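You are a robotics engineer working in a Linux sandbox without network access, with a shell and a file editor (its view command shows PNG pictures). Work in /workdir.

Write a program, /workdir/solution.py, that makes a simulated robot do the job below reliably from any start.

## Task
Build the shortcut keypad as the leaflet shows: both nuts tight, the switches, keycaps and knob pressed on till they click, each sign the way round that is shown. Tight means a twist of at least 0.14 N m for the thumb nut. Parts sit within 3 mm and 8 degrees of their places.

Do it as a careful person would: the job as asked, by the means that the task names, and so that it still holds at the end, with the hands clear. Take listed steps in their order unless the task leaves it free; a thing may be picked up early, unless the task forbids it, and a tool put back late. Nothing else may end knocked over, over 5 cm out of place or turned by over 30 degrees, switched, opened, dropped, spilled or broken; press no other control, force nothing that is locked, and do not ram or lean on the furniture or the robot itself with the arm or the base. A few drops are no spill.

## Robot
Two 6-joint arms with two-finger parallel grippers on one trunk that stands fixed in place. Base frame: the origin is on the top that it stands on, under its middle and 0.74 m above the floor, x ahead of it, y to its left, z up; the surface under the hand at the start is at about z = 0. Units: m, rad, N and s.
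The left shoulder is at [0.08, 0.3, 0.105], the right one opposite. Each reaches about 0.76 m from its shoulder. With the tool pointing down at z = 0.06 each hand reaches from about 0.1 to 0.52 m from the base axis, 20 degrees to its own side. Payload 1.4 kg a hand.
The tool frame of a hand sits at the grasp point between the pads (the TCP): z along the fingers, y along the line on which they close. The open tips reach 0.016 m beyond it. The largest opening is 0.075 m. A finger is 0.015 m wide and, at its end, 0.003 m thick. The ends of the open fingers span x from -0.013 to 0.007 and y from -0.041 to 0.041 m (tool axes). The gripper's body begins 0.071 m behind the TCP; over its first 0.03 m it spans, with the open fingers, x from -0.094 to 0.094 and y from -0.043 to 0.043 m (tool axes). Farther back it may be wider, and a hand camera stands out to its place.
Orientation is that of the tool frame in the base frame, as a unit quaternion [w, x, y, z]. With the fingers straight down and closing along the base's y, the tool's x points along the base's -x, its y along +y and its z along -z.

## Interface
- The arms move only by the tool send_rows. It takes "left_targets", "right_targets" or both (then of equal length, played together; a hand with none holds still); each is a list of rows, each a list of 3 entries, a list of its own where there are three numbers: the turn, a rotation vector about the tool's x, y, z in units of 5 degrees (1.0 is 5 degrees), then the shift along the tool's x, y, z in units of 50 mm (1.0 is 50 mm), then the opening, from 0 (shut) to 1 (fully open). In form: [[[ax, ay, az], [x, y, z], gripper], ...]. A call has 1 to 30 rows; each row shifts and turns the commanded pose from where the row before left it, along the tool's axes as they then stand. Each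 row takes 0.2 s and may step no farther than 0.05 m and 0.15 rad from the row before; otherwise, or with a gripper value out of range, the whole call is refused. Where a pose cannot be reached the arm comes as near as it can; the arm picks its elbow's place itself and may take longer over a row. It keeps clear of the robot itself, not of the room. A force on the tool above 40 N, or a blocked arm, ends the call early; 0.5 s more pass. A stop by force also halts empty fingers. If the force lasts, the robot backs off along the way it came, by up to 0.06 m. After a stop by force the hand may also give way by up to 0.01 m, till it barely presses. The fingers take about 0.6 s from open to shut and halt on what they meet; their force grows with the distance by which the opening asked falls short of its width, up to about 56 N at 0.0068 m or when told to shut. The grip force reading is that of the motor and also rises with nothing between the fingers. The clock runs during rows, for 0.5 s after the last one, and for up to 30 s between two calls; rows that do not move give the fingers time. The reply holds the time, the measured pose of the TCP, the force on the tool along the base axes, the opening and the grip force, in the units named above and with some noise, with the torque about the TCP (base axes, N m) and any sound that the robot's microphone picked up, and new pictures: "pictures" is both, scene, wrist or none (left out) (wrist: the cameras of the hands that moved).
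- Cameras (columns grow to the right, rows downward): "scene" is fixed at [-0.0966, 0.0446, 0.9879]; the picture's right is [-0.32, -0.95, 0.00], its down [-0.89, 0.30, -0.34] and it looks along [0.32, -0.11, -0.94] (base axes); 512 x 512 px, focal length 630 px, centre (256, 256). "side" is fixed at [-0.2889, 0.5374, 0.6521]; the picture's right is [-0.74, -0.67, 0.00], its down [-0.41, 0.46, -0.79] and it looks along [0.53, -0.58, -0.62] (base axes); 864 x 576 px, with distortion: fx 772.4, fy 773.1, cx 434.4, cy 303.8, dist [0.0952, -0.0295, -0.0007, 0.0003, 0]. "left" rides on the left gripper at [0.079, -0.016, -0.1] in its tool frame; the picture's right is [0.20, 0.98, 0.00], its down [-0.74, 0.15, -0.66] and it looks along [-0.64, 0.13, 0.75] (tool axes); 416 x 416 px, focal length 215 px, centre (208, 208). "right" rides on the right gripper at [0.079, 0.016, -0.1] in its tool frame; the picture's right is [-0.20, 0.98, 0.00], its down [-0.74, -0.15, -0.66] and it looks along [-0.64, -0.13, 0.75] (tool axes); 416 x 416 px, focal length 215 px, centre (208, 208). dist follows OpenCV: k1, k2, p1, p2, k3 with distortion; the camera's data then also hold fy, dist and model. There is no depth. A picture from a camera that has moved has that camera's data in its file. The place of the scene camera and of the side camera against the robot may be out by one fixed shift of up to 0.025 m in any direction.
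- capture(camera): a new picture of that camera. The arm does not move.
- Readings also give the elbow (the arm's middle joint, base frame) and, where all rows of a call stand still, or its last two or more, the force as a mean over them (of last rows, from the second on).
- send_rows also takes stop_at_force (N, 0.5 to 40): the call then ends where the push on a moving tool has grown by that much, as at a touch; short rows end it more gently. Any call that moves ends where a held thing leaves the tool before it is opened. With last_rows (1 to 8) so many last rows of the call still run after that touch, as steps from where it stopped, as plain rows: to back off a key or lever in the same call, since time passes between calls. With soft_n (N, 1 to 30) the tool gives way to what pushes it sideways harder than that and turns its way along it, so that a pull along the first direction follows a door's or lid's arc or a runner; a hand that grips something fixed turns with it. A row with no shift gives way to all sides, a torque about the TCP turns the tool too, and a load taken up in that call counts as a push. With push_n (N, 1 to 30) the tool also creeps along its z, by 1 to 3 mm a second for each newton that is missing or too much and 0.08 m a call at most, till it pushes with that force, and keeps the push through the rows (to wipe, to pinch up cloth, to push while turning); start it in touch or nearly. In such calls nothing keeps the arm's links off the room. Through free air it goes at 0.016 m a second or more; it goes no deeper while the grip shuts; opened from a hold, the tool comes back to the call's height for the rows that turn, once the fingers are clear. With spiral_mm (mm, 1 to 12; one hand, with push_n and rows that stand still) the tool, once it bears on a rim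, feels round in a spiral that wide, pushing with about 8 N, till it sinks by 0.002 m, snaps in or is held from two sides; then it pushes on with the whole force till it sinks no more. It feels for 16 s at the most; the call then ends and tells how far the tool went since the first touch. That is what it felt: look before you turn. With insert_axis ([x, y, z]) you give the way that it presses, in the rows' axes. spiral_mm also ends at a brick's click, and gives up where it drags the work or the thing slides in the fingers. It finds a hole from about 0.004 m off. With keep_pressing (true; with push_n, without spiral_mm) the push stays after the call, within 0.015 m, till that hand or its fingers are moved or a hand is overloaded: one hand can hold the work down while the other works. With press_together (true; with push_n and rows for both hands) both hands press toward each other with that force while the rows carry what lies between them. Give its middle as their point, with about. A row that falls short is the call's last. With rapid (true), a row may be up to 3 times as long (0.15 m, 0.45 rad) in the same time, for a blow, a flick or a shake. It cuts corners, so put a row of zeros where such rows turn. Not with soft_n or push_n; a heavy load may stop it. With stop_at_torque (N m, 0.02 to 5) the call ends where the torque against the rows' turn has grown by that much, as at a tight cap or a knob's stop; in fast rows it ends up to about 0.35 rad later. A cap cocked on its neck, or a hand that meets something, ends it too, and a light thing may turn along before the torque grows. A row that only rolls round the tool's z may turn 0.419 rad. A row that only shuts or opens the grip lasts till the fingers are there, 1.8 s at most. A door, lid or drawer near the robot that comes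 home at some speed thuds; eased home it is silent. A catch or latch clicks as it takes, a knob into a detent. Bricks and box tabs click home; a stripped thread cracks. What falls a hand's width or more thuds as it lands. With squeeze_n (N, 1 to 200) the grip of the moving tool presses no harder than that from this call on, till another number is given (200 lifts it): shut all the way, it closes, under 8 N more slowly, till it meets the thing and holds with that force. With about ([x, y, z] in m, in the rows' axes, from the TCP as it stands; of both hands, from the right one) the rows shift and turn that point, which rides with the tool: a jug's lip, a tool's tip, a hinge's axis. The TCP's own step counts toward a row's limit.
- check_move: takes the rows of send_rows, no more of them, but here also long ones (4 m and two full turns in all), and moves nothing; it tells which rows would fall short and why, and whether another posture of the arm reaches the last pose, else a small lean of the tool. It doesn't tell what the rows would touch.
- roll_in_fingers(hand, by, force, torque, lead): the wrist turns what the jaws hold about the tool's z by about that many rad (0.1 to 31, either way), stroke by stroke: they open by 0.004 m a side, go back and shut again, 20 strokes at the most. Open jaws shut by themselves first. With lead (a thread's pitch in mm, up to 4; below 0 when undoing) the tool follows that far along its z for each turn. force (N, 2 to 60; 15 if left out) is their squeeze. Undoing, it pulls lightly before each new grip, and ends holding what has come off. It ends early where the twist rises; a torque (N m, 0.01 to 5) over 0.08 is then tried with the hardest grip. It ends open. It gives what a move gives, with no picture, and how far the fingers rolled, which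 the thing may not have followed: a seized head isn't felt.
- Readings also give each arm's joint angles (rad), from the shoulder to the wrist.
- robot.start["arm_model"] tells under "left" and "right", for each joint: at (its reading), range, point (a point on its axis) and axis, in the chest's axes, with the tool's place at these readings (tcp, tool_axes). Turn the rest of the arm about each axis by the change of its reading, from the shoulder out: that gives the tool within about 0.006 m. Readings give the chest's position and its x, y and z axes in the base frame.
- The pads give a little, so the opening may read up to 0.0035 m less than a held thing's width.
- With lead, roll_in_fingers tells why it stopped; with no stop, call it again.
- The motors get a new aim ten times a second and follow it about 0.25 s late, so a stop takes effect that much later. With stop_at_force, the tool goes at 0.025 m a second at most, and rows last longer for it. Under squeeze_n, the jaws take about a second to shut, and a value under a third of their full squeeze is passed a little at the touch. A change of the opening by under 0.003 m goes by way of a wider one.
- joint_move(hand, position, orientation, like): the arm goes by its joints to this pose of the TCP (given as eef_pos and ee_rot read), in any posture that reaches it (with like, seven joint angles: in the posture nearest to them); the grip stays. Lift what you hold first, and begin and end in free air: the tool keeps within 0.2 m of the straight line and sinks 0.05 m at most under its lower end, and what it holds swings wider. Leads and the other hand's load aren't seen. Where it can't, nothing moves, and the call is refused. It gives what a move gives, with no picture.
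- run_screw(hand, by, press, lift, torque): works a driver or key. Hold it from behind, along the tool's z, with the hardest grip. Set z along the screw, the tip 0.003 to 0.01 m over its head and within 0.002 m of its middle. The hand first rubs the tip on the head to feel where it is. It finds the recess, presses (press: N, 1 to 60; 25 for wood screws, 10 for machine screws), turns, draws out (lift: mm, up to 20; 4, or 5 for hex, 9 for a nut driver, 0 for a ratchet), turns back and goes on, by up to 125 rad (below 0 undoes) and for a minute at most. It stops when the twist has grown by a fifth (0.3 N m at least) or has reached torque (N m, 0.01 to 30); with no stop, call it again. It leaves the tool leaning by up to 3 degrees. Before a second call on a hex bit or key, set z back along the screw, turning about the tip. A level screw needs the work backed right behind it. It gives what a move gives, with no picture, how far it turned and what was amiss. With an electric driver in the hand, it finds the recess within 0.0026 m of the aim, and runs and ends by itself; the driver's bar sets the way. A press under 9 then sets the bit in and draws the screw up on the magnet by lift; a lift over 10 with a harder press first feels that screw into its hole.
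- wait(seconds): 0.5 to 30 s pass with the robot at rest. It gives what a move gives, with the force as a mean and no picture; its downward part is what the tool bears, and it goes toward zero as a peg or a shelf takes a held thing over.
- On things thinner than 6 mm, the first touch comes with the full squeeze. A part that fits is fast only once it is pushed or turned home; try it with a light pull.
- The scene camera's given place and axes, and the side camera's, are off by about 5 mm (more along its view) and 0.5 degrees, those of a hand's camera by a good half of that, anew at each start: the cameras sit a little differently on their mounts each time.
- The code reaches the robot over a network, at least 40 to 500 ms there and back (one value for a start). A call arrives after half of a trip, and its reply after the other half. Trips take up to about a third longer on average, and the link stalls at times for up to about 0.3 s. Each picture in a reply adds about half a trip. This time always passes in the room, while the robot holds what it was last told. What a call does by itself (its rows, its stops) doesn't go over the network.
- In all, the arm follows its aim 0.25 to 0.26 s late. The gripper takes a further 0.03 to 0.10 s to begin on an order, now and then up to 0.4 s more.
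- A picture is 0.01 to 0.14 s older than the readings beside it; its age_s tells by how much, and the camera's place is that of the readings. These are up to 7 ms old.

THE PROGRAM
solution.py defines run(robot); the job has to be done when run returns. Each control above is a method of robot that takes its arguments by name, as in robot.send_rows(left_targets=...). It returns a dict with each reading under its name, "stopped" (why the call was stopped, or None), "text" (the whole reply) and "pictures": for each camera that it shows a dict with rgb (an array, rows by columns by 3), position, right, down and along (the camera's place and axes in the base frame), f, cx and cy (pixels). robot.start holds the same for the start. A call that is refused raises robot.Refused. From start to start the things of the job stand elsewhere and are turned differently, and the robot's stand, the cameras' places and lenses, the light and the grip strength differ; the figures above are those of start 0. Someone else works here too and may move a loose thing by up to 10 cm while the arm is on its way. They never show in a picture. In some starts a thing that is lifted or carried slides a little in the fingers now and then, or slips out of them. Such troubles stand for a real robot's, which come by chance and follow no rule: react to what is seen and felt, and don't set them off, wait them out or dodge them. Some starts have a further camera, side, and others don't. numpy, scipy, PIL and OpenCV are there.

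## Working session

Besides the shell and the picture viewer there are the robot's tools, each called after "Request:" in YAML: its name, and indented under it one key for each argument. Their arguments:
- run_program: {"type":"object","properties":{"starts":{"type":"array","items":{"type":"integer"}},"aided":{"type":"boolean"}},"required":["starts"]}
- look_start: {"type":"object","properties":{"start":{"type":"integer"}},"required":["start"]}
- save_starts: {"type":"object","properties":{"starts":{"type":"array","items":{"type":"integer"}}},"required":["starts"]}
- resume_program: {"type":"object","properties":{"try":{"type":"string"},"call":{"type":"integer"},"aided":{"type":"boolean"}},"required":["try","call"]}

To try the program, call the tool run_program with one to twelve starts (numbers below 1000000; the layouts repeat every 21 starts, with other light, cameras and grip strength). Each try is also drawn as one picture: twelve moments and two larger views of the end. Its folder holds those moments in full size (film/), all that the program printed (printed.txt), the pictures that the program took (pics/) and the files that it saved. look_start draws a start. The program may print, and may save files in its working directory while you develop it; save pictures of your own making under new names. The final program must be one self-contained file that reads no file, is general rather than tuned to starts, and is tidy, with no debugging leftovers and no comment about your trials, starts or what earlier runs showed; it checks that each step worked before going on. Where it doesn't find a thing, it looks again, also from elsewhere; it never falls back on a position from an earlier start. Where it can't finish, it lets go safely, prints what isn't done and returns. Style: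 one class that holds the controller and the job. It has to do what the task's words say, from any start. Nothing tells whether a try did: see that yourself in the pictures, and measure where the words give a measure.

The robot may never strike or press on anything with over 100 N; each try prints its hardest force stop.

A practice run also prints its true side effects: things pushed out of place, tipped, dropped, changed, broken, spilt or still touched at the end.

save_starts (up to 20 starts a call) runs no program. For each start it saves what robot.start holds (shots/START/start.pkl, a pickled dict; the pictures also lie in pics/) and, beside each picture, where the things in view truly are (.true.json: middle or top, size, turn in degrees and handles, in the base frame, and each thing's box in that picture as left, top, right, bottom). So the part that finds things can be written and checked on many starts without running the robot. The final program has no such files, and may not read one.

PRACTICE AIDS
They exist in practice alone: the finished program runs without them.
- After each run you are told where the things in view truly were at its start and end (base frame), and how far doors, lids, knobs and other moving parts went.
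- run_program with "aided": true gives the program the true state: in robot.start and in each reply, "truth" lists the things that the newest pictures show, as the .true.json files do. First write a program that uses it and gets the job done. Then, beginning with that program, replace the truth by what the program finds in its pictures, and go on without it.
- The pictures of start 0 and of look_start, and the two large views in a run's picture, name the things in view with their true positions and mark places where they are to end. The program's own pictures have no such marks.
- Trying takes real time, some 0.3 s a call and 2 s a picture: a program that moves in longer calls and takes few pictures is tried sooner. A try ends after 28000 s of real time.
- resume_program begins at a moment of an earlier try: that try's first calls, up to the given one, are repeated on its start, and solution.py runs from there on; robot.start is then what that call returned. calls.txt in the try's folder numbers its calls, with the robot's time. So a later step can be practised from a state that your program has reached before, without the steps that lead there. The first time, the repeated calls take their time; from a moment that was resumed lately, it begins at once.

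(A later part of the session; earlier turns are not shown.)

```bash
cd /workdir; cat src/30_camera.py src/40_find.py src/50_plan.py
```

```text
    # ------------------------------------------------------------------ pictures

    def make_view(self, arm):
        view = Record(arm=arm, image=np.asarray(self.reply['pictures'][arm.name]['rgb'], np.float32),
                      joints=arm.link.copy(), gap=arm.gap)
        self.place_view(view)
        return view

    def place_view(self, view):
        """Works out where a picture was taken from, and which of its pixels the gripper leaves free."""
        arm = view.arm
        view.tool = self.tool(arm, view.joints)
        view.camera = view.tool @ twist(arm.errors[3]) @ arm.mount
        view.free = np.zeros(view.image.shape[:2], np.uint8)
        view.free[3:int(0.69 * len(view.free)), 3:-3] = 1
        for side, pair in itertools.product((-1, 1), zip(FINGER_SECTIONS, FINGER_SECTIONS[1:])):
            corners = [[x, side * (view.gap / 2 + y), z] for z, low, high, thick in pair
                       for x in (low - MM, high + MM) for y in (-0.6 * MM, thick + MM)]
            self.cover(view, carry(view.tool, np.array(corners) + [0, 0, MM]))

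    @staticmethod
    def project(view, points):
        seen = carry(inv(view.camera), points) @ view.arm.lens.T
        return seen[..., :2] / np.maximum(seen[..., 2:], 1e-3)

    def cover(self, view, points):
        hull = cv2.convexHull(self.project(view, points).clip(-2000, 2000).astype(np.float32))
        cv2.fillConvexPoly(view.free, hull.round().astype(np.int32), 0)

    @staticmethod
    def flatten(view, plane, size, pixel):
        """The picture as if seen from straight above a plane (rows along y), and each pixel's worth."""
        width, height = size
        to_plane = np.array([[pixel, 0, -pixel * (width - 1) / 2], [0, pixel, -pixel * (height - 1) / 2],
                             [0, 0, 0], [0, 0, 1]])
        to_camera = (inv(view.camera) @ plane @ to_plane)[:3]
        warp = view.arm.lens @ to_camera
        image = cv2.warpPerspective(view.image, warp, size, flags=cv2.WARP_INVERSE_MAP | cv2.INTER_CUBIC)
        free = cv2.warpPerspective(view.free, warp, size, flags=cv2.WARP_INVERSE_MAP | cv2.INTER_NEAREST)
        columns, rows = np.arange(width, dtype=np.float32), np.arange(height, dtype=np.float32)[:, None]
        x, y, z = (a * columns + b * rows + c for a, b, c in to_camera.astype(np.float32))
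        distance = np.sqrt(x * x + y * y + z * z)
        above = (inv(plane) @ view.camera)[2, 3]
        return image, free * (z > 0) * (distance < 0.45) * np.float32(above * 0.25 ** 2) / distance ** 3

    def find_edges(self, view, points, tangents, reach):
        """For points of a model: how far off the best edge lies, along which normal, and how clear it is."""
        pixels = self.project(view, points)
        along = unit(self.project(view, points + 1e-4 * tangents) - pixels)
        normals = np.c_[along[:, 1], -along[:, 0]]
        offsets = np.arange(-reach - 1, reach + 1.01, 0.25)
        grid = pixels[:, None] + normals[:, None] * offsets[:, None]
        profile = sum(cv2.remap(view.image, (grid + shift * along[:, None]).astype(np.float32), None,
                                cv2.INTER_CUBIC) for shift in (-0.8, 0, 0.8)) / 3
        slope, offsets = norm(profile[:, 4:] - profile[:, :-4], axis=2), offsets[3:-3]
        before, middle, after = slope[:, :-2], slope[:, 1:-1], slope[:, 2:]
        merit = (middle >= before) * (middle > after) * np.sqrt(middle) * np.exp(-0.5 * (offsets / reach) ** 2)
        best = np.arange(len(points)), merit.argmax(1)
        fraction = (before - after)[best] / np.minimum((before - 2 * middle + after)[best], -1e-6) / 2
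        weight = (merit[best] > 0) * middle[best] / (middle[best] + 10)
        return offsets[best[1]] + 0.25 * fraction.clip(-1, 1), normals, weight

    def visible(self, view, shape, poses):
        """The pixels of a shape's edge points at these poses, and which of them the camera can see."""
        pixels = self.project(view, carry(poses, shape[:, :3])).clip(0, len(view.free) - 1)
        column, row = np.moveaxis(pixels.round().astype(int), -1, 0)
        sight = (inv(poses) @ view.camera)[..., None, :3, 3] - shape[:, :3]
        outline = (sight * shape[:, 6:9]).sum(-1) * (sight * shape[:, 9:]).sum(-1) < 0
        return pixels, outline & (view.free[row, column] > 0)

    def score(self, views, shape, poses, blur=1.0):
        """How well a shape's edges lie on the pictures' edges at each of the poses, from 0 to 1."""
        total, count = 0.0, 0.05 * len(shape)
        for view in views:
            smooth = cv2.GaussianBlur(view.image, (0, 0), blur) * blur
            pixels, seen = self.visible(view, shape, poses)
            along = unit(self.project(view, carry(poses, shape[:, :3] + 1e-4 * shape[:, 3:6])) - pixels)
            down, right = (cv2.remap(slope, pixels.astype(np.float32), None, cv2.INTER_LINEAR)
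                           for slope in np.gradient(smooth, axis=(0, 1)))
            across = norm(right * along[..., 1:] - down * along[..., :1], axis=-1)
            aslant = norm(right * along[..., :1] + down * along[..., 1:], axis=-1)
            total = total + (seen * np.sqrt(across / (across + 2 * aslant + 4))).sum(-1)
            count = count + seen.sum(-1)
        return (total / count) ** 2

    def search(self, views, shape, poses, spread, blur=1.0):
        """Fits a shape from the best of many rough poses; gives the pose and its score."""
        scores = np.concatenate([self.score(views, shape, part, blur)
                                 for part in np.array_split(poses, len(poses) // 2000 + 1)])
        fits = np.array([self.track(views, shape, poses[i], spread, (3, 2, 1.5, 1.5)) for i in np.argsort(-scores)[:3]])
        scores = self.score(views, shape, fits, 0.7)
        return fits[scores.argmax()], scores.max()

    def track(self, views, shape, pose, spread, reaches):
        """Fits a shape's edges to the pictures.  The spread (mm and degrees, in the shape's frame) says how
        far the pose may be off."""
        spread = np.asarray(spread) * np.repeat([MM, DEG], 3)
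        change = np.zeros(6)
        for reach in reaches:
            slopes, offsets, weights, now = [], [], [], pose @ twist(change * spread)
            for view in views:
                seen = self.visible(view, shape, now)[1]
                if seen.sum() < 4:
                    continue
                offset, normals, weight = self.find_edges(
                    view, carry(now, shape[seen, :3]), shape[seen, 3:6] @ now[:3, :3].T, reach)
                nudged = pose @ twist((change + 1e-3 * np.eye(7, 6, -1)) * spread)
                moved = (self.project(view, carry(nudged, shape[seen, :3])) * normals).sum(-1)
                slopes.append((moved[1:] - moved[0]).T / 1e-3)
                offsets.append(offset)
                weights.append(weight)
            if not slopes:
                return pose
            slope, offset, weight = np.vstack(slopes), np.concatenate(offsets), np.concatenate(weights)
            step, scale = np.zeros(6), 0.25 * reach
            for _ in range(4):
                trust = weight / (scale ** 2 + (offset - slope @ step) ** 2)
                step = np.linalg.solve(slope.T @ (slope * trust[:, None]) + np.eye(6),
                                       slope.T @ (trust * offset) - change)
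            change = change + step
        return pose @ twist(change * spread)

    # ------------------------------------------------------------------ calibration

    def calibrate_mount(self, arm):
        """Finds the camera's place on the hand from the open fingers, which all its pictures have in common."""
        views = [view for view in self.views if view.arm is arm]
        still = Record(arm=arm, image=np.median([view.image for view in views], 0), camera=arm.mount,
                       free=np.ones_like(views[0].free))
        edges = [edge_points((corners + [0, FULL_GAP / 2, 0]) * [1, side * arm.side, 1], [10, 8, 2, 3, 14])
                 for side, corners in zip((-1, 1), FINGERS)]
        points, tangents = (np.vstack(part) for part in zip(*edges))
        seen = inv(arm.mount)
        shape = np.c_[carry(seen, points), tangents @ seen[:3, :3].T, np.tile(FLAT, (len(points), 1))]
        shifts = level(*grid(span(4.5, 0.75), span(4.5, 0.75), span(12, 1.5)) * MM)
        pose, fitting = self.search([still], shape, arm.mount @ shifts, [1, 1, 3, 0.2, 0.2, 0.2], 1.5)
        arm.mount = arm.mount @ inv(pose) @ arm.mount
        return fitting

    def match_features(self):
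        """Pairs of rays from two pictures that point at the same bit of the table or of what lies on it."""
        sift = cv2.SIFT_create(600, contrastThreshold=0.008)
        found, matches = [], []
        for view in self.views:
            middle = view.camera[:2, 3] + 0.1 * view.camera[:2, 2]
            image, worth = self.flatten(view, level(*middle), (560, 560), MM)
            grey = cv2.cvtColor(image, cv2.COLOR_RGB2GRAY).clip(0, 255).astype(np.uint8)
            mask = cv2.erode((worth > 0.2).astype(np.uint8), np.ones((15, 15)), borderValue=0)
            keys = list({key.pt: key for key in sift.detect(grey, mask) if key.size < 16}.values())
            for key in keys:
                key.angle = 0
            keys, looks = sift.compute(grey, keys)
            if len(keys) > 2:
                places = middle + (np.array([key.pt for key in keys]) - 279.75) * MM
                rays = carry(inv(view.camera), np.c_[places, np.zeros(len(keys))])
                found.append((view, places, rays, np.sqrt(looks / looks.sum(1, keepdims=True))))
        for (a, (_, places, rays, looks)), (b, other) in itertools.combinations(enumerate(found), 2):
            unlike = np.sqrt(np.maximum(2 - 2 * looks @ other[3].T, 0))
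            unlike[abs(places[:, None] - other[1]).max(2) > 0.06] = 0.75
            partner, (best, second) = unlike.argmin(1), np.partition(unlike, 1, axis=1).T[:2]
            mutual = unlike.argmin(0)[partner] == np.arange(len(partner))
            for i in np.flatnonzero(mutual & (best < 0.8 * second) & (best < 0.5)):
                matches.append(((a, b), (rays[i], other[2][partner[i]])))
        return [entry[0] for entry in found], *(np.array(part) for part in zip(*matches))

    def calibrate_arms(self):
        """Fits both arms' errors so that matched rays meet, the lowest of them on the table."""
        views, pairs, rays = self.match_features()
        spread = np.array([ERROR_SPREAD] * 2)
        basis = np.diag(spread.ravel())[spread.ravel() > 0].reshape(-1, *spread.shape)
        state = np.zeros(len(basis))
        for scale in np.array([20, 16, 12, 8, 5, 3, 2, 1.5, 1, 1, 0.7, 0.7, 0.5, 0.5]) * MM:
            nudged = state + 1e-4 * np.eye(len(state) + 1, len(state), -1)
            errors = USUAL_ERRORS + np.tensordot(nudged, basis, 1)
            cameras = np.zeros((len(errors), len(views), 4, 4))
            for arm, own in zip(self.arms, np.moveaxis(errors[:, None], 2, 0)):
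                index = [i for i, view in enumerate(views) if view.arm is arm]
                joints = np.array([views[i].joints for i in index])
                cameras[:, index] = self.tool(arm, joints, own) @ twist(own[..., 3, :]) @ arm.mount
            directions = np.einsum('...ij,...j', cameras[:, :, :3, :3][:, pairs], rays)
            slants, eyes = directions[..., :2] / directions[..., 2:], cameras[:, :, :3, 3][:, pairs]
            hits = eyes[..., :2] - slants * eyes[..., 2:]
            apart, parallax = hits[:, :, 0] - hits[:, :, 1], unit(slants[:, :, 0] - slants[:, :, 1])
            misses = np.stack([(apart * parallax).sum(-1),
                               apart[..., 0] * parallax[..., 1] - apart[..., 1] * parallax[..., 0]], -1)
            sunk, aside = misses[0].T
            height = -sunk / (norm(slants[0, :, 0] - slants[0, :, 1], axis=1) + 1e-9)
            meet = (abs(height - 0.01) < 0.025 + 5 * scale) / (1 + (aside / scale) ** 2) ** 2
            cells = np.unique((hits[0, :, 0] // 0.02).clip(-99, 99) @ [1000, 1], return_inverse=True)[1]
            meet = meet / (1 + np.bincount(cells, meet)[cells] / 15)
            low = meet / (1 + (sunk / (scale * np.where(sunk > 0, 4, 1))) ** 2) ** 2
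            weight = np.c_[low, meet].ravel() / max(scale / 2, 0.5 * MM) ** 2
            slope = (misses[1:] - misses[0]).reshape(len(state), -1).T / 1e-4
            state = state - np.linalg.solve(slope.T @ (slope * weight[:, None]) + np.eye(len(state)),
                                            slope.T @ (weight * misses[0].ravel()) + state)
        for arm, own in zip(self.arms, USUAL_ERRORS + np.tensordot(state, basis, 1)):
            arm.errors = own
        return np.mean(abs(aside) < MM)

    def calibrate(self):
        fingers = [self.calibrate_mount(arm) for arm in self.arms]
        for _ in range(2):
            for view in self.views:
                self.place_view(view)
            agreeing = self.calibrate_arms()
        for view in self.views:
            self.place_view(view)
        return fingers, agreeing

    def survey(self):
        for arm in self.arms:
            self.views.append(self.send(arm, [arm.aim], look=True))
            self.glide(arm, PARK)
        for arm in self.arms:
            for joints in SURVEY:
                self.views.append(self.glide(arm, np.array(joints), look=True))
            self.glide(arm, PARK)

    # ------------------------------------------------------------------ finding the parts

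    def chart(self, views, middle, half, pixel):
        """A map of the table round a point, with the direction of its edges as a doubled angle."""
        size = tuple(int(2 * extent / pixel) for extent in np.broadcast_to(half, 2))
        total, edges, weight = 0.0, 0.0, 1e-12
        for view in views:
            image, worth = self.flatten(view, level(*middle, 9 * MM), size, pixel)
            worth = cv2.erode(worth.astype(np.float32), np.ones((3, 3))) ** 4
            down, right = np.gradient(image, axis=(0, 1))
            field = ((down - 1j * right) ** 2).sum(2) / ((down ** 2 + right ** 2).sum(2) + 50)
            total, edges, weight = total + image * worth[..., None], edges + field * worth, weight + worth
        places = np.stack(np.meshgrid(*(pixel * (np.arange(n) - (n - 1) / 2) for n in size)), -1) + middle
        image, edges = (total / weight[..., None]).clip(0, 255).astype(np.uint8), edges / weight
        offsets = np.add.outer(1j * span(15 * MM, pixel), span(15 * MM, pixel))
        ring = np.exp(-0.5 * ((abs(offsets) - 9.5 * MM) / (2.5 * MM)) ** 2 + 2j * np.angle(offsets))
        arcs = [ring * np.exp(6 * np.cos(np.angle(offsets) - angle * DEG)) for angle in range(0, 360, 45)]
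        closed = np.sort([-correlate(edges, arc / abs(arc).sum()) for arc in arcs], 0)
        return Record(image=image, plain=cv2.medianBlur(image, 7), edges=edges, seen=weight > 1e-5, places=places,
                      pixel=pixel, spots=cv2.GaussianBlur(closed[:3].mean(0), (0, 0), 1))
< truncated lines 240-320 >
...           for rough in self.spot_long(thing, chart) for yaw in (0, np.pi)[:1 + (thing.kind is BOARD)]]
        else:
            fits = [self.examine_small(thing, views, *spot) for spot in self.spot_small(thing, chart)]
        return sorted((fit for fit in fits if fit[0] > (0.33 if thing.kind.long else 0.2)), key=lambda fit: -fit[0])

    def find_parts(self):
        """Finds what it can in the survey, and what else stands on the table."""
        wide = self.chart(self.views, (0.26, 0.0), (0.32, 0.7), 3 * MM)
        for thing in (self.plate, self.board, self.base):
            fits = self.find(thing, self.views, wide)
            thing.pose = fits[0][1] if fits else None
            if not fits and not self.locate(thing):
                raise Stuck('the %s is nowhere to be seen' % thing.name)
        near = self.chart(self.views, (0.24, self.plate.pose[1, 3]), (0.28, 0.39), 1.5 * MM)
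        fits = [(*fit, thing) for thing in self.things[3:] for fit in self.find(thing, self.views, near)]
        for _, pose, thing in sorted(fits, key=lambda fit: -fit[0]):
            if thing.pose is None and not self.taken(pose[:2, 3], thing):
                thing.pose = pose
        self.find_fixtures(wide)

    def find_fixtures(self, chart):
        """Notes what to keep clear of: the robot's feet and mast, the leaflet, the next kit, and dark bars."""
        white, (x, y) = chart.image.min(2).astype(np.float32), self.plate.pose[:2, 3]
        feet = level(*grid(x + np.arange(30, 130, 2) * MM, y, 0, span(14, 1) * DEG))
        beyond, before = (cv2.remap(white, ((carry(feet, grid(side * MM, span(0.18, 0.005), 0).T)[..., :2]
                                             - chart.places[0, 0]) / chart.pixel).astype(np.float32), None,
                                    cv2.INTER_LINEAR) for side in (5, -5))
        foot = feet[np.median(beyond - before, 1).argmax()]
        self.fixtures = [(foot @ twist([0, 0, 0, 0, 0.5, 0]) @ level(0.05, 0, 0.15), [0.05, 0.27, 0.17], 0),
                         (level(0.36, y - 0.75), [0.16, 0.36, 0.06], 0), (level(0.36, y - 0.9), [0.16, 0.36, 0.11], 0),
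                         ]
        views = [view for view in self.views if self.visible(view, MAST, np.eye(4))[1].sum() > 25]
        mast = self.search(views, MAST, level(*grid(span(21, 3), span(21, 3)) * MM), [3, 3, 1, 0.1, 0.1, 0.1], 1.3)[0]
        self.fixtures += [(mast, [0, 0, height], radius) for height, radius in ((0.05, 0.051), (0.1, 0.036), (0.4, 0.025))]
        for arm in self.arms:
            foot = twist(arm.errors[2]) @ level(*arm.points[0, :2])
            self.fixtures += [(foot, [0.033, 0.1, 0.003], 0), (foot, [0, 0, 0.14], 0.04)]
        grey = cv2.cvtColor(chart.image, cv2.COLOR_RGB2GRAY)
        under = maximum_filter(self.taken(chart.places, None), 3)
        self.clutter = cKDTree(chart.places[(grey < 0.72 * cv2.medianBlur(grey, 15)) & chart.seen & ~under])

    def locate(self, thing):
        """Looks for a part again: first round where it was, then all over the table."""
        rounds = [(self.views, (0.26, 0.0), (0.32, 0.7))]
        if thing.pose is not None:
            middle = thing.pose[:2, 3]
            nearest = sorted(self.views, key=lambda view: norm(view.camera[:2, 3] + 0.06 * view.camera[:2, 2] - middle))
            rounds.insert(0, (nearest[:5], middle, 0.14 + thing.kind.half[0]))
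        for earlier, middle, half in rounds:
            views = [self.travel(view.arm, view.joints, look=True) for view in self.views if view in earlier]
            fits = self.find(thing, views, self.chart(views, middle, half, (3 if thing.kind.long else 1.5) * MM))
            if fits:
                thing.pose = fits[0][1]
                return True
        thing.pose = None
        return False

    def confirm(self, thing, view):
        """Finds a part in a close picture, near where it was; of its equal poses, keeps the nearest."""
        examine = self.examine_long if thing.kind.long else self.examine_small
        sure, pose = examine(thing, [view], thing.pose)
        self.note('confirm', thing.name, sure, (pose - thing.pose)[:3, 3] / MM, view, thing.shape, pose)
        if sure < (0.26 if thing.kind.long else 0.18):
            return False
        step = 2 * np.pi / (thing.kind.turns or 1000)
        thing.pose = pose @ level(yaw=step * round(wrap(heading(thing.pose) - heading(pose)) / step))
        return True

    # ------------------------------------------------------------------ planning

    @staticmethod
    def hand_points(gap):
        """Points on the fingers, the four corners of each tip first, and on the gripper's body."""
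        heights = np.array([15.2, 8, 0, -8, -17, -32, -48, -68]) * MM
        sections = np.transpose([np.interp(-heights, -FINGER_SECTIONS[:, 0], column) for column in FINGER_SECTIONS.T])
        fingers = [[x, side * (gap / 2 + y), z] for z, low, high, thick in sections
                   for x in (low, high) for y in (0, thick) for side in (-1, 1)]
        return np.vstack([fingers, grid(span(0.09, 0.03), span(0.04, 0.02), [-0.071, -0.1]).T])

    @staticmethod
    def outside(past):
        """The distance from a box of points that lie so far past each of its sides; negative inside."""
        return norm(past.clip(0), axis=-1) + past.max(-1).clip(None, 0)

    def crowding(self, points, ignored=None, margin=6 * MM):
        """By how many mm sets of points come too near to things, summed over the things."""
        boxes = [(thing.pose @ level(*thing.kind.middle), thing.kind.half, 0) for thing in self.things
                 if thing is not ignored and thing.pose is not None]
        low = points[..., 2] < 0.02
        nearest = np.ones(low.shape)
        nearest[low] = np.hypot(self.clutter.query(points[low][:, :2], distance_upper_bound=margin)[0],
                                (points[low][:, 2] - 0.01).clip(0))
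        total = 0.5 * (margin - nearest.min(-1)).clip(0)
        for pose, half, radius in boxes + self.fixtures:
            near = (abs(points - pose[:3, 3]) < abs(pose[:3, :3]) @ half + radius + margin).all(-1)
            past, distance = abs(carry(inv(pose), points[near])) - half, np.ones(near.shape)
            past = np.c_[self.outside(past[:, :2]) - radius, past[:, 2]]
            distance[near] = self.outside(past)
            total = total + (margin - distance.min(-1)).clip(0)
        return total / MM

    def allowed(self, arm, path):
        """How many of these joint aims in a row the robot would reach."""
        text = self.robot.check_move(**{arm.name + '_targets': self.rows(arm, path)})['text']
        short = re.search(r'fall short\W+rows? (\d+)', text)
        return len(path) if 'every row is in reach' in text else int(short.group(1)) - 1 if short else 0

    def hub(self, arm, joints):
        """Joints of an upright hand at an easy distance from its shoulder, turned like these."""
        return np.r_[np.clip(joints[0], -1.0, 1.0), PARK[1:5], joints[5]]

    def make_way(self, arm):
        """Parks the other arm."""
        if self.busy not in (None, arm):
            self.travel(self.busy, PARK)

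    def travel(self, arm, joints, **options):
        """Goes up, across and down again, by way of an easy distance from the shoulder if things are in the way."""
        self.make_way(arm)
        self.busy = None if joints is PARK else arm
        start, end = (self.above(arm, pose, max(CRUISE - pose[2, 3], 0))[0]
                      for pose in self.tool(arm, np.array([arm.link, joints])))
        points = self.hand_points(max(arm.gap, arm.opening * FULL_GAP))
        if arm.load:
            kind = arm.load.kind
            points = np.vstack([points, carry(arm.hold, grid(*map(span, kind.half, kind.half)).T + kind.middle)])
        first, last = self.hub(arm, start), self.hub(arm, end)
        ways = [[start, *middle, end] for middle in ([], [first], [last], [first, last])]
        sweeps = [np.vstack([np.linspace(a, b, 9) for a, b in zip(way, way[1:])]) for way in ways]
        costs = [self.crowding(carry(self.tool(arm, sweep), points), arm.load, 0.015).max() + len(way)
                 for way, sweep in zip(ways, sweeps)]
        way = next((ways[i] for i in np.argsort(costs) if self.allowed(arm, sweeps[i]) == len(sweeps[i])), ways[-1])
        stops = [stop for stop, before in zip(way, [arm.link] + way) if abs(stop - before).max() > 0.02]
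        return self.send(arm, self.route(arm, [stop for stop in stops if abs(stop - joints).max() > 0.02] + [joints]), **options)

    def grasps(self, kind):
        """Ways to hold a part: the tool's poses in the part's frame, before and after the grip has set the part
        straight between the pads, how awkward each is, and whether it will do at the keypad."""
        if kind is PLATE:
            yaw, pitch, roll, along = grid([0, 180], span(30, 15), span(18, 6), [0, -20, 20])
        else:
            yaw, pitch, roll, along = grid(np.arange(0, 360, 90 if kind.turns else 15), span(36, 12), span(24, 12), 0)
        shift = kind.handle - (along + 20 * (kind is PLATE)) * MM * np.cos(yaw * DEG)
        poses = []
        for tipped in (roll, roll * (kind is PLATE)):
            lean = frame(turn(np.outer(pitch, [0, DEG, 0])) @ turn(np.outer(tipped, [DEG, 0, 0])), [0, 0, 0])
            spin = level(yaw=yaw * DEG) @ DOWN @ lean @ level(-PAD, 0, 4 * MM - TIP)
            tips = carry(spin, self.hand_points(kind.width)[:8])[..., 2].reshape(-1, 4, 2).min(1)
            poses.append(level(shift, 0, kind.tips - (tips.max(1) if kind is PLATE else tips.min(1))) @ spin)
        blind = (kind is BOARD) * (1 - np.cos(yaw * DEG))
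        awkward = (abs(pitch) / 12) ** 1.3 + abs(roll) / 4 + abs(along) / 15 + blind
        return *poses, awkward, (roll == 0) & (abs(pitch) <= 15 * kind.long)

    def effort(self, arm, thing, tools, opening):
        """What speaks against these poses of the tool; infinite where they are out of reach."""
        joints, reached = self.solve(arm, tools, 0.05)
        effort, joints, tools = np.full(reached.shape, np.inf), joints[reached], tools[reached]
        if reached.any():
            room = np.minimum(joints - arm.limits[:, 0], arm.limits[:, 1] - joints).min(-1)
            points = carry(tools, self.hand_points(thing.kind.width + opening))
            crowded = self.crowding(points, thing) + (0.02 - points[:, 64:, 2].min(1)).clip(0) / MM
            cramped = (0.2 - norm(tools[:, :2, 3] - arm.points[0, :2], axis=-1)).clip(0) * 20
            effort[reached] = 0.6 * crowded + 4 * (0.2 - room).clip(0) + cramped + 0.2 * abs(joints[:, 0])
        return effort

    def targets(self, thing):
        """The equally good poses of a part on the keypad."""
        turns = thing.kind.turns or 12
        return self.base.pose @ level(thing.x, 0, thing.kind.seat, np.arange(turns) * 2 * np.pi / turns)

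    def free_spots(self, thing):
        """Poses on the open table where a part can be put down to take a new grip."""
        places = level(*grid(np.arange(0.14, 0.4, 0.02), span(0.4, 0.02)))
        extent = max(thing.kind.half[0], 0.02)
        ring = np.vstack([circle(2 * extent, 0.005, count=12), circle(extent, 0.005, count=6), [[0, 0, 0.005]]])
        costs = self.crowding(carry(places, ring), thing, 0.025) + 40 * norm(places[:, :2, 3] - [0.28, 0], axis=1)
        chosen = []
        for place in places[np.argsort(costs)]:
            if len(chosen) < 3 and all(norm(place - other) > 0.07 for other in chosen):
                chosen.append(place)
        return np.vstack([place @ level(yaw=np.arange(0, 360, 45) * DEG) for place in chosen])

    def plan(self, thing):
        """Chooses the arm, the grip and where to bring a part: to the keypad, or first to a free spot."""
        before, after, awkward, plain = self.grasps(thing.kind)
        plain = np.flatnonzero(plain)
        targets, direct, picks, places, verdicts = self.targets(thing), [], [], [], {}
        for arm in self.arms:
            tools = targets[:, None] @ after[plain]
            placing = self.effort(arm, thing, tools, 6 * MM)
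            if thing.kind in (SWITCH, CAP):
                placing += 9 * abs(tools[..., :3, 1] @ self.base.pose[:3, 0])
            picking = self.effort(arm, thing, thing.pose @ before, OPENING) + awkward
            swings = abs(wrap(heading(targets) - heading(thing.pose))) * (0.7 if thing.kind.long else 0.1)
            direct += [(picking[i] + costs.min(), arm, i, targets[costs.argmin()], True)
                       for i, costs in zip(plain, placing.T + swings)]
            picks.append(picking)
            places.append(placing.min(0) + awkward[plain])

        def staged():
            spots = self.free_spots(thing)
            onward = np.min([self.effort(arm, thing, spots[:, None] @ after[plain], OPENING) + placing
                             for arm, placing in zip(self.arms, places)], (0, 2))
            if thing.kind is PLATE:
                spots = spots @ frame(inv(levelled(thing.pose))[:3, :3] @ thing.pose[:3, :3],
                                      [0, 0, PLATE.half[1] * abs(thing.pose[2, 1])])
            for arm, picking in zip(self.arms, picks):
                best = np.argsort(picking)[:40]
                staging = self.effort(arm, thing, spots @ after[best, None], 6 * MM) + onward
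                yield from ((picking[i] + 4 + costs.min(), arm, i, spots[costs.argmin()], False)
                            for i, costs in zip(best, staging))

        for limit, more in ((4 + np.min(picks) + np.min(places), list), (np.inf, staged)):
            for cost, arm, i, goal, final in sorted([*direct, *more()], key=lambda option: option[0]):
                tools = thing.pose @ before[i], goal @ after[i]
                if cost < limit and all(self.in_reach(arm, tool, verdicts, 5 * MM) for tool in tools):
                    self.note('plan', thing.name, arm.name, final, cost, awkward[i], len(verdicts), goal[:2, 3] / MM)
                    return Record(arm=arm, grasp=before[i], hold=inv(after[i]), goal=goal, final=final)
        raise Stuck('no hand can reach the %s' % thing.name)

    def in_reach(self, arm, tool, verdicts, margin):
        """Asks the robot whether it would come down to a pose, and a margin past it, without meeting itself."""
        key = arm.name, tool.tobytes()
        if key not in verdicts:
            self.make_way(arm)
            hover = backed(tool, HOVER)
            poses = [at_height(hover, max(CRUISE, hover[2, 3])), hover, backed(tool, HOVER / 2),
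                     *(level(*np.array([[0, 0, -2], [1, 0, 0], [0, 1, 0], [-1, 0, 0], [0, -1, 0]]).T * margin) @ tool)]
            joints, reached = self.above(arm, np.array(poses))
            hub = self.hub(arm, joints[0])
            path = np.vstack([np.linspace(arm.aim, hub, 4)[1:], np.linspace(hub, joints[0], 5)[1:-1], joints])
            verdicts[key] = reached.all() and self.solve(arm, tool, 0.015)[1] and self.allowed(arm, path) == len(path)
        return verdicts[key]
```

```bash
cd /workdir; cat x1.py dv.py; cat solution.py; ls
```

```text
from dv import *
def tr(b,name):
    t=[t for t in b.reply['truth'] if name in t['name']]
    return '%s z%d-%d t%d'%(np.array(t[0]['centre'][:2])*1e3,*np.array(t[0]['foot_top_z'])*1e3,t[0]['tilt']) if t else '?'
def sync(b):
    for a in b.arms:
        a.motor=b.read_joints(a);a.aim=a.motor.copy();a.link=a.motor.copy()
    b.busy=b.arms[0]
def T(b,x,z): return b.base.pose@level(x,0,z+TIP,0)@DOWN@level(-PAD)
def feel(b,arm,x):
    arm.opening=.4
    v=b.visit_keypad(arm,inv(b.base.pose)@T(b,x,.05));b.move(arm,T(b,x,.029))
    z=b.touch_down(arm,(b.base.pose@[x,0,.025,1])[2]);p=(b.base.pose@[x,0,.025,1])[:3];eye=v.camera[:3,3]
    b.note('felt',(z-p[2])/MM)
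    b.place_keypad(frame(np.eye(3),(eye-p)*(z-p[2])/(eye[2]-p[2]))@b.base.pose)
    v=b.move(arm,T(b,x,.045),look=True);b.watch_keypad(v,0,PIN)
PIN=(2,2,.2,.3,.1,1)
def visit(b,arm,tool):
    v=b.travel(arm,b.above(arm,b.base.pose@tool)[0],look=True);b.watch_keypad(v,0,PIN);b.watch_keypad(v,0,PIN)
def say(b,arm,w,thing):
    p=inv(b.base.pose)@b.tool(arm)@level(PAD,0,TIP)
    b.note(w,(p[:3,3]-[thing.x,0,0])/MM,b.reply['left_wrist_force'][2],b.sounds,tr(b,thing.name.split()[0]));b.sounds=[]
def tip(b,arm,thing,top,steps):
    arm.opening=0
    visit(b,arm,inv(b.base.pose)@T(b,thing.x,.052))
    b.move(arm,T(b,thing.x,top+.004));b.trim(arm,np.eye(4),T(b,thing.x,top+.004),.7*MM,0);say(b,arm,'over',thing)
    for dz,f in steps:
        b.press(arm,T(b,thing.x,top+dz*MM),f,pace=.15);say(b,arm,'tip %d %d'%(dz,f),thing)
def insert(b,arm,thing):
    plan=b.plan(thing);slot=inv(b.base.pose)@plan.goal
    assert b.pick(thing,plan);b.grip(arm,0,squeeze_n=40)
    visit(b,arm,at_height(slot,.052)@inv(arm.hold))
    d=unit(np.array([1.,1]))*(thing.kind is SWITCH);e=thing.kind.entry/MM
    def P(off,z,th): return b.base.pose@twist([thing.x+d[0]*off*MM,d[1]*off*MM,z*MM,-d[1]*th*DEG,d[0]*th*DEG,0])@level(yaw=heading(slot))
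    def s(w): b.note(w,untwist(inv(slot)@inv(b.base.pose)@b.tool(arm)@arm.hold)/np.repeat([MM,DEG],3),b.reply['left_wrist_force'][2],b.sounds,tr(b,thing.name.split()[0]));b.sounds=[]
    v=b.move(arm,P(-2.4,e+6,9)@inv(arm.hold),look=True);thing.pose=v.tool@arm.hold;b.watch_keypad(v,0,PIN)
    b.trim(arm,arm.hold,P(-2.4,e,9),.5*MM,.008,sinking=True);s('hover')
    b.sink(arm,arm.hold,P(0,e-3,0)[2,3]);s('touch')
    if thing.kind is SWITCH:
        w=b.base.pose[:2,:2]@d
        b.press(arm,P(0,23,9)@inv(arm.hold),1.5,aside=3*w);s('slide')
        b.press(arm,P(0,22,0)@inv(arm.hold),1,aside=.5*w);s('upright')
    b.release(arm);s('released');thing.slot=slot;b.withdraw(arm);s('left')
def pull(b,arm,thing,z,F):
    tool=T(b,thing.x,z)
    arm.opening=.35;b.move(arm,backed(tool,.02));b.move(arm,tool);b.trim(arm,np.eye(4),tool,.8*MM,0)
    b.grip(arm,0,squeeze_n=15);say(b,arm,'gripped %.1f'%(arm.gap/MM),thing);t=b.tool(arm)
    for f in F:
        b.press(arm,t,-f);say(b,arm,'pull %d'%f,thing)
        if b.tool(arm)[2,3]>t[2,3]+.002: break
    b.press(arm,t,0);say(b,arm,'back',thing);b.release(arm);say(b,arm,'released',thing);b.withdraw(arm)
def test(b,arm,thing,f=5):
    arm.opening=0
    visit(b,arm,inv(b.base.pose)@T(b,thing.x,.048))
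    b.move(arm,T(b,thing.x,.039));b.trim(arm,np.eye(4),T(b,thing.x,.039),1*MM,0)
    b.sink(arm,np.eye(4),T(b,thing.x,.032)[2,3]);b.press(arm,T(b,thing.x,.034),f);a=list(b.sounds)
    b.move(arm,T(b,thing.x,.047),pace=.2);b.note('TEST',thing.x/MM,a,b.sounds,tr(b,thing.name.split()[0]));b.sounds=[]
def turn_nut(b,arm,nut,deg):
    arm.opening=.45;y=0
    b.move(arm,b.stroke_poses(nut,.05,y));b.move(arm,b.stroke_poses(nut,.029,y));b.grip(arm,0,squeeze_n=40);tw=[]
    for a in np.arange(0,deg,np.sign(deg)*6.):
        b.sweep(arm,nut,.028,(a+np.sign(deg)*np.array([0,3,6]))*DEG,free=False);tw.append(b.reply['left_ft_torque'][2]*100)
    b.release(arm,12*MM);b.withdraw(arm)
    b.note('NUT',deg,np.array(tw),[t['yaw'] for t in b.reply['truth'] if t['name']=='thumb nut' and t['centre'][2]>.02],b.sounds);b.sounds=[]
def test(b,arm,thing,f=5,top=.035,hold=0):
    arm.opening=0
    visit(b,arm,inv(b.base.pose)@T(b,thing.x,top+.013))
    b.move(arm,T(b,thing.x,top+.004));b.trim(arm,np.eye(4),T(b,thing.x,top+.004),1*MM,0)
    b.sink(arm,np.eye(4),T(b,thing.x,top-.003)[2,3]);a=[list(b.sounds),b.push(arm)];b.sounds=[]
    for g in sorted({5,min(f,12),f}):
        b.press(arm,T(b,thing.x,top-.001),g);a+=[list(b.sounds),b.push(arm)];b.sounds=[]
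    if hold: b.send(arm,[arm.aim]*25,free=False)
    b.move(arm,T(b,thing.x,top+.012),pace=.12);b.note('TEST',thing.name,f,*a,'off',b.sounds,tr(b,thing.name.split()[0]));b.sounds=[]
def unscrew(b,nut,n):
    arm,yaws=b.stroke_range(nut);arm.opening=.45
    visit(b,arm,inv(b.base.pose)@b.stroke_poses(nut,.055,yaws.mean()));b.move(arm,b.stroke_poses(nut,.03,yaws.mean()))
    for i in range(n):
        b.turn_to(arm,nut,.03,yaws,yaws[-1]);b.grip(arm,0,squeeze_n=40);b.turn_to(arm,nut,.03,yaws,yaws[0],free=False);b.release(arm,12*MM)
    b.withdraw(arm);b.note('NUT',n,[t['foot_top_z'][0]*1e3 for t in b.reply['truth'] if t['name']=='thumb nut' and t['centre'][2]>.02],b.sounds);b.sounds=[]
import os
for k in('OMP_NUM_THREADS','OPENBLAS_NUM_THREADS'): os.environ[k]='1'
import sys,pickle,glob,time; sys.path.insert(0,'/workdir')
from kp import *
import kp
cv2.setNumThreads(1)
np.set_printoptions(suppress=True,linewidth=220,precision=1)
class Tap:
    """logs every call"""
    def __init__(s,r): s.r=r;s.start=r.start;s.Refused=r.Refused;s.log=[('start',{},r.start)]
    def __getattr__(s,n):
        def f(**k):
            r=getattr(s.r,n)(**k);s.log.append((n,k,r));return r
        return f
def pack(v): return Record(**{**vars(v),'image':v.image.astype(np.uint8)})
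def save(b,name='state.pkl',**extra):
    d={k:v for k,v in vars(b).items() if k not in('robot','reply','views')};d['views']=[pack(v) for v in b.views];d.update(extra);pickle.dump(d,open(name,'wb'))
def restore(run,name='state.pkl',cls=None):
    b=object.__new__(cls or KeypadBuilder);vars(b).update(pickle.load(open((glob.glob('/workdir/runs/'+run)+glob.glob('/workdir/st/'+run))[0]+'/'+name,'rb')))
    for v in b.views+getattr(b,'close',[]): v.image=v.image.astype(np.float32)
    return b
KINDS=dict(base=BASE,board=BOARD,plate=PLATE,nut=NUT,switch=SWITCH,keycap=CAP,knob=KNOB)
def rekind(b):
    for t,n in zip(b.things,leaflet()): t.kind,t.shape,t.colour=n.kind,n.shape,n.colour
    return b
def fmt(x):
    if isinstance(x,np.ndarray): return '['+' '.join('%.1f'%v for v in x.ravel())+']'
    if isinstance(x,(float,np.floating)): return '%.2f'%x if abs(x)<1 else '%.1f'%x
    return str(x)
class Dev(KeypadBuilder):
    """logs notes to log.txt, fits to fits.pkl, checkpoints to cp_N.pkl"""
    calls0=0;stop=None
    def calls(s): return s.calls0+len(s.robot.log)-1
    def note(s,*w):
        if w[0]=='checkpoint':
            pickle.dump({**{k:v for k,v in vars(s).items() if k not in('robot','reply','views','fits')},'views':[Record(**{**vars(v),'image':None,'free':None}) for v in s.views],'calls0':s.calls()},open('cp_%s.pkl'%w[1].replace(' ','_'),'wb'))
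            if not s.calls0 and w[1]=='board': save(s)
        k=[i for i,x in enumerate(w) if hasattr(x,'camera')]
        if k:
            v=w[k[0]];s.fits=getattr(s,'fits',[]);w,rest=w[:k[0]]+('#%d'%len(s.fits),),w[k[0]+1:]
            s.fits.append((w[0],s.calls(),Record(**{**vars(pack(v)),'arm':Record(name=v.arm.name,lens=v.arm.lens)}),*[np.array(x,np.float32) for x in rest],s.reply.get('truth')))
        open('log.txt','a').write('%d %.0fs '%(s.calls(),s.reply['clock'])+' '.join(map(fmt,w))+'\n')
        if w[0]=='checkpoint' and w[1]==s.stop: raise KeyboardInterrupt
def session(robot,cls=Dev,resume=None,stop=None,job=None):
    import traceback
    r=Tap(robot)
    if resume:
        b=object.__new__(cls);vars(b).update(pickle.load(open(glob.glob('/workdir/runs/'+resume[0])[0]+'/cp_%s.pkl'%resume[1],'rb')));rekind(b);b.robot=r;b.reply=robot.start
    else: b=cls(r)
    b.stop=stop
    try: (job or cls.build)(b)
    except KeyboardInterrupt: pass
    except Exception as e: open('log.txt','a').write(traceback.format_exc());print('EXC',repr(e)[:200])
    finally:
        pickle.dump(getattr(b,'fits',[]),open('fits.pkl','wb'));pickle.dump([(n,k,{a:c for a,c in x.items() if a!='pictures'}) for n,k,x in r.log],open('log.pkl','wb'));print('cpu %.0f'%time.process_time())
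import sys;sys.path.insert(0,'/workdir')
from x1 import *
def job(b):
    sync(b);arm=b.arms[0];red,blue,green,teal,nut=[b.things[i] for i in (5,6,8,10,3)]
    feel(b,arm,red.x);insert(b,arm,red);test(b,arm,red,28,hold=1)
    insert(b,arm,blue);test(b,arm,blue)
    insert(b,arm,green);test(b,arm,green)
    try:
        insert(b,arm,teal);test(b,arm,teal,15,.043);test(b,arm,teal,15,.043)
        pull(b,arm,teal,.036,[3,5,7,10,13,16,20]);test(b,arm,teal,15,.043)
    except Exception as e: b.note('ERR',repr(e))
    unscrew(b,nut,1);test(b,arm,blue)
    unscrew(b,nut,3);test(b,arm,blue);test(b,arm,green)
def run(robot): session(robot,resume=('043_start68','second_nut'),job=job)
__pycache__
a1.py
a10.py
a11.py
a12.py
a13.py
a14.py
a15.py
a16.py
a17.py
a18.py
a19.py
a2.py
a20.py
a21.py
a22.py
a23.py
a24.py
a25.py
a26.py
a27.py
a3.py
a4.py
a5.py
a6.py
a7.py
a8.py
a9.py
ba.py
base.pkl
base.py
board.pkl
cal0.pkl
calib0.py
ctl.py
dev.py
dv.py
e1.py
e2.py
e3.py
ed.py
finger.pkl
hard.pkl
hop.py
hs.py
kp.py
last.py
lg.py
lg2.py
lr.py
lv.sh
meds.pkl
mk.sh
mont.py
o.txt
o1.pkl
o1.py
o1.txt
o2.pkl
o2.txt
pics
plate.pkl
rp.py
runs
shots
small.pkl
solution.py
src
st
start0
t1.py
t10.py
t11.py
t12.py
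t13.py
t14.py
t15.py
t16.py
t17.py
t18.py
t19.py
t2.py
t20.py
t21.py
t22.py
t3.py
t4.py
t5.py
t6.py
t7.py
t8.py
t9.py
truth.py
vf.py
view
views0.pkl
vis0.py
x1.py
```

```bash
cd /workdir; sed -n 18,105p src/40_find.py
```

```text
        arcs = [ring * np.exp(6 * np.cos(np.angle(offsets) - angle * DEG)) for angle in range(0, 360, 45)]
        closed = np.sort([-correlate(edges, arc / abs(arc).sum()) for arc in arcs], 0)
        return Record(image=image, plain=cv2.medianBlur(image, 7), edges=edges, seen=weight > 1e-5, places=places,
                      pixel=pixel, spots=cv2.GaussianBlur(closed[:3].mean(0), (0, 0), 1))

    @staticmethod
    def peaks(response, chart, count):
        """The rows and columns of a map's highest peaks."""
        highest = maximum_filter(response, int(20 * MM / chart.pixel))
        rows, columns = np.nonzero((response == highest) & (response > 0) & chart.seen)
        best = np.argsort(-response[rows, columns])[:count]
        return rows[best], columns[best]

    def spot_small(self, thing, chart):
        """Rough poses where the map has the part's colour inside a small outline, and how closed that is."""
        response = chart.spots * likeness(chart.plain, thing.colour) * ~self.taken(chart.places, thing)
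        best = self.peaks(response - 0.04, chart, 4)
        return zip(level(*chart.places[best].T), np.minimum(chart.spots[best] / 0.3, 1) ** 0.5)

    def spot_long(self, thing, chart):
        """Rough poses where the map has the part's colour and edges that run like its outline."""
        kind, alike = thing.kind, likeness(chart.image, thing.colour) * chart.seen
        x, y = np.meshgrid(*[span(0.135, chart.pixel)] * 2)
        yaws, responses = np.arange(0, 360 if kind is BASE else 180, 3) * DEG, []
        for yaw in yaws:
            own = np.stack([x, y], -1) @ turn([0, 0, yaw])[:2, :2]
            past = abs(own - kind.middle[:2]) - kind.half[:2]
            outline = np.exp(-0.5 * (past.max(2) / (3 * MM)) ** 2 + 2j * yaw) * np.where(past.argmax(2), 1, -2)
            outside = (abs(own - kind.patch.middle[:2]) - kind.patch.half[:2]).max(2)
            body = (outside < 0) - 0.5 * ((outside > 0) & (outside < kind.patch.half[1] / 2))
            responses.append(correlate(chart.edges, outline / abs(outline).sum()).clip(0)
                             * correlate(alike, body / body.sum()).clip(0))
        best = self.peaks(np.max(responses, 0), chart, 3)
        return level(*chart.places[best].T, 5 * MM * (kind is not BASE), yaws[np.argmax(responses, 0)[best]])

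    def taken(self, places, sought):
        """Which places on the table lie under other parts."""
        under = np.zeros(places.shape[:-1], bool)
        for thing in self.things:
            if thing is not sought and thing.pose is not None:
                own = (places - thing.pose[:2, 3]) @ thing.pose[:2, :2]
                under |= (abs(own - thing.kind.middle[:2]) < thing.kind.half[:2] + 4 * MM).all(-1)
        return under

    def best_views(self, views, point, count):
        worths = np.array([self.flatten(view, level(*point), (5, 5), 4 * MM)[1].min() for view in views])
        return [views[i] for i in np.argsort(-worths)[:count] if worths[i] > 0.3 * worths.max()]

    def examine_small(self, thing, views, rough, closed=1.0):
        """Fits a small part near a rough pose; gives how sure that is, from 0 to 1, and the pose."""
        x, y, yaw = grid(span(6, 1.5), span(6, 1.5), np.arange(0, 360 / (thing.kind.turns or 360), 15))
        poses = level(rough[0, 3] + x * MM, rough[1, 3] + y * MM, rough[2, 3], yaw * DEG)
        fits = []
        for view in self.best_views(views, rough[:3, 3], 3):
            pose, score = self.search([view], thing.shape, poses, [2, 2, 0.5, 0.1, 0.1, 8])
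            fits.append((score * self.coloured(thing, [view], pose), pose))
        if not fits:
            return 0.0, rough
        return closed * np.mean(sorted(fit[0] for fit in fits)[-2:]), max(fits, key=lambda fit: fit[0])[1]

    def examine_long(self, thing, views, rough):
        """The same for a long part, which may lie raised or aslant."""
        views = [view for view in views if self.visible(view, thing.shape, rough)[1].sum() > 40]
        views = sorted(views, key=lambda view: norm(view.camera[:3, 3] - rough[:3, 3]))[:4]
        if not views:
            return 0.0, rough
        flat = thing.kind is BASE
        x, y, z, yaw = grid(span(8, 2), span(8 if flat else 4, 2), [0] if flat else [-5, 0, 5], span(2, 2))
        poses = rough @ level(x * MM, y * MM, z * MM, yaw * DEG)
        pose, score = self.search(views, thing.shape, poses, [3, 3, 1, 0.3, 0.3, 2] if flat else [3, 3, 4, 10, 3, 2], 1.3)
        return score * self.coloured(thing, views, pose), pose

    def coloured(self, thing, views, pose):
        """How well the pictures show a part's colour where the part would be."""
        length, width = (thing.kind.patch.half[:2] * 1.6 / MM).astype(int)
        plane = pose @ level(*thing.kind.patch.middle[:2], min(thing.kind.top, 9 * MM))
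        patches = [self.flatten(view, plane, (length, width), MM) for view in views]
        colours = np.vstack([image[worth > 0] for image, worth in patches])
        return np.percentile(likeness(colours, thing.colour), 70) if len(colours) > 20 else 0.0

    def find(self, thing, views, chart):
        """All that may be the part on a map, the surest first: how sure it is, and the pose."""
        if thing.kind.long:
            fits = [self.examine_long(thing, views, rough @ level(yaw=yaw))
                    for rough in self.spot_long(thing, chart) for yaw in (0, np.pi)[:1 + (thing.kind is BOARD)]]
        else:
            fits = [self.examine_small(thing, views, *spot) for spot in self.spot_small(thing, chart)]
        return sorted((fit for fit in fits if fit[0] > (0.33 if thing.kind.long else 0.2)), key=lambda fit: -fit[0])
```

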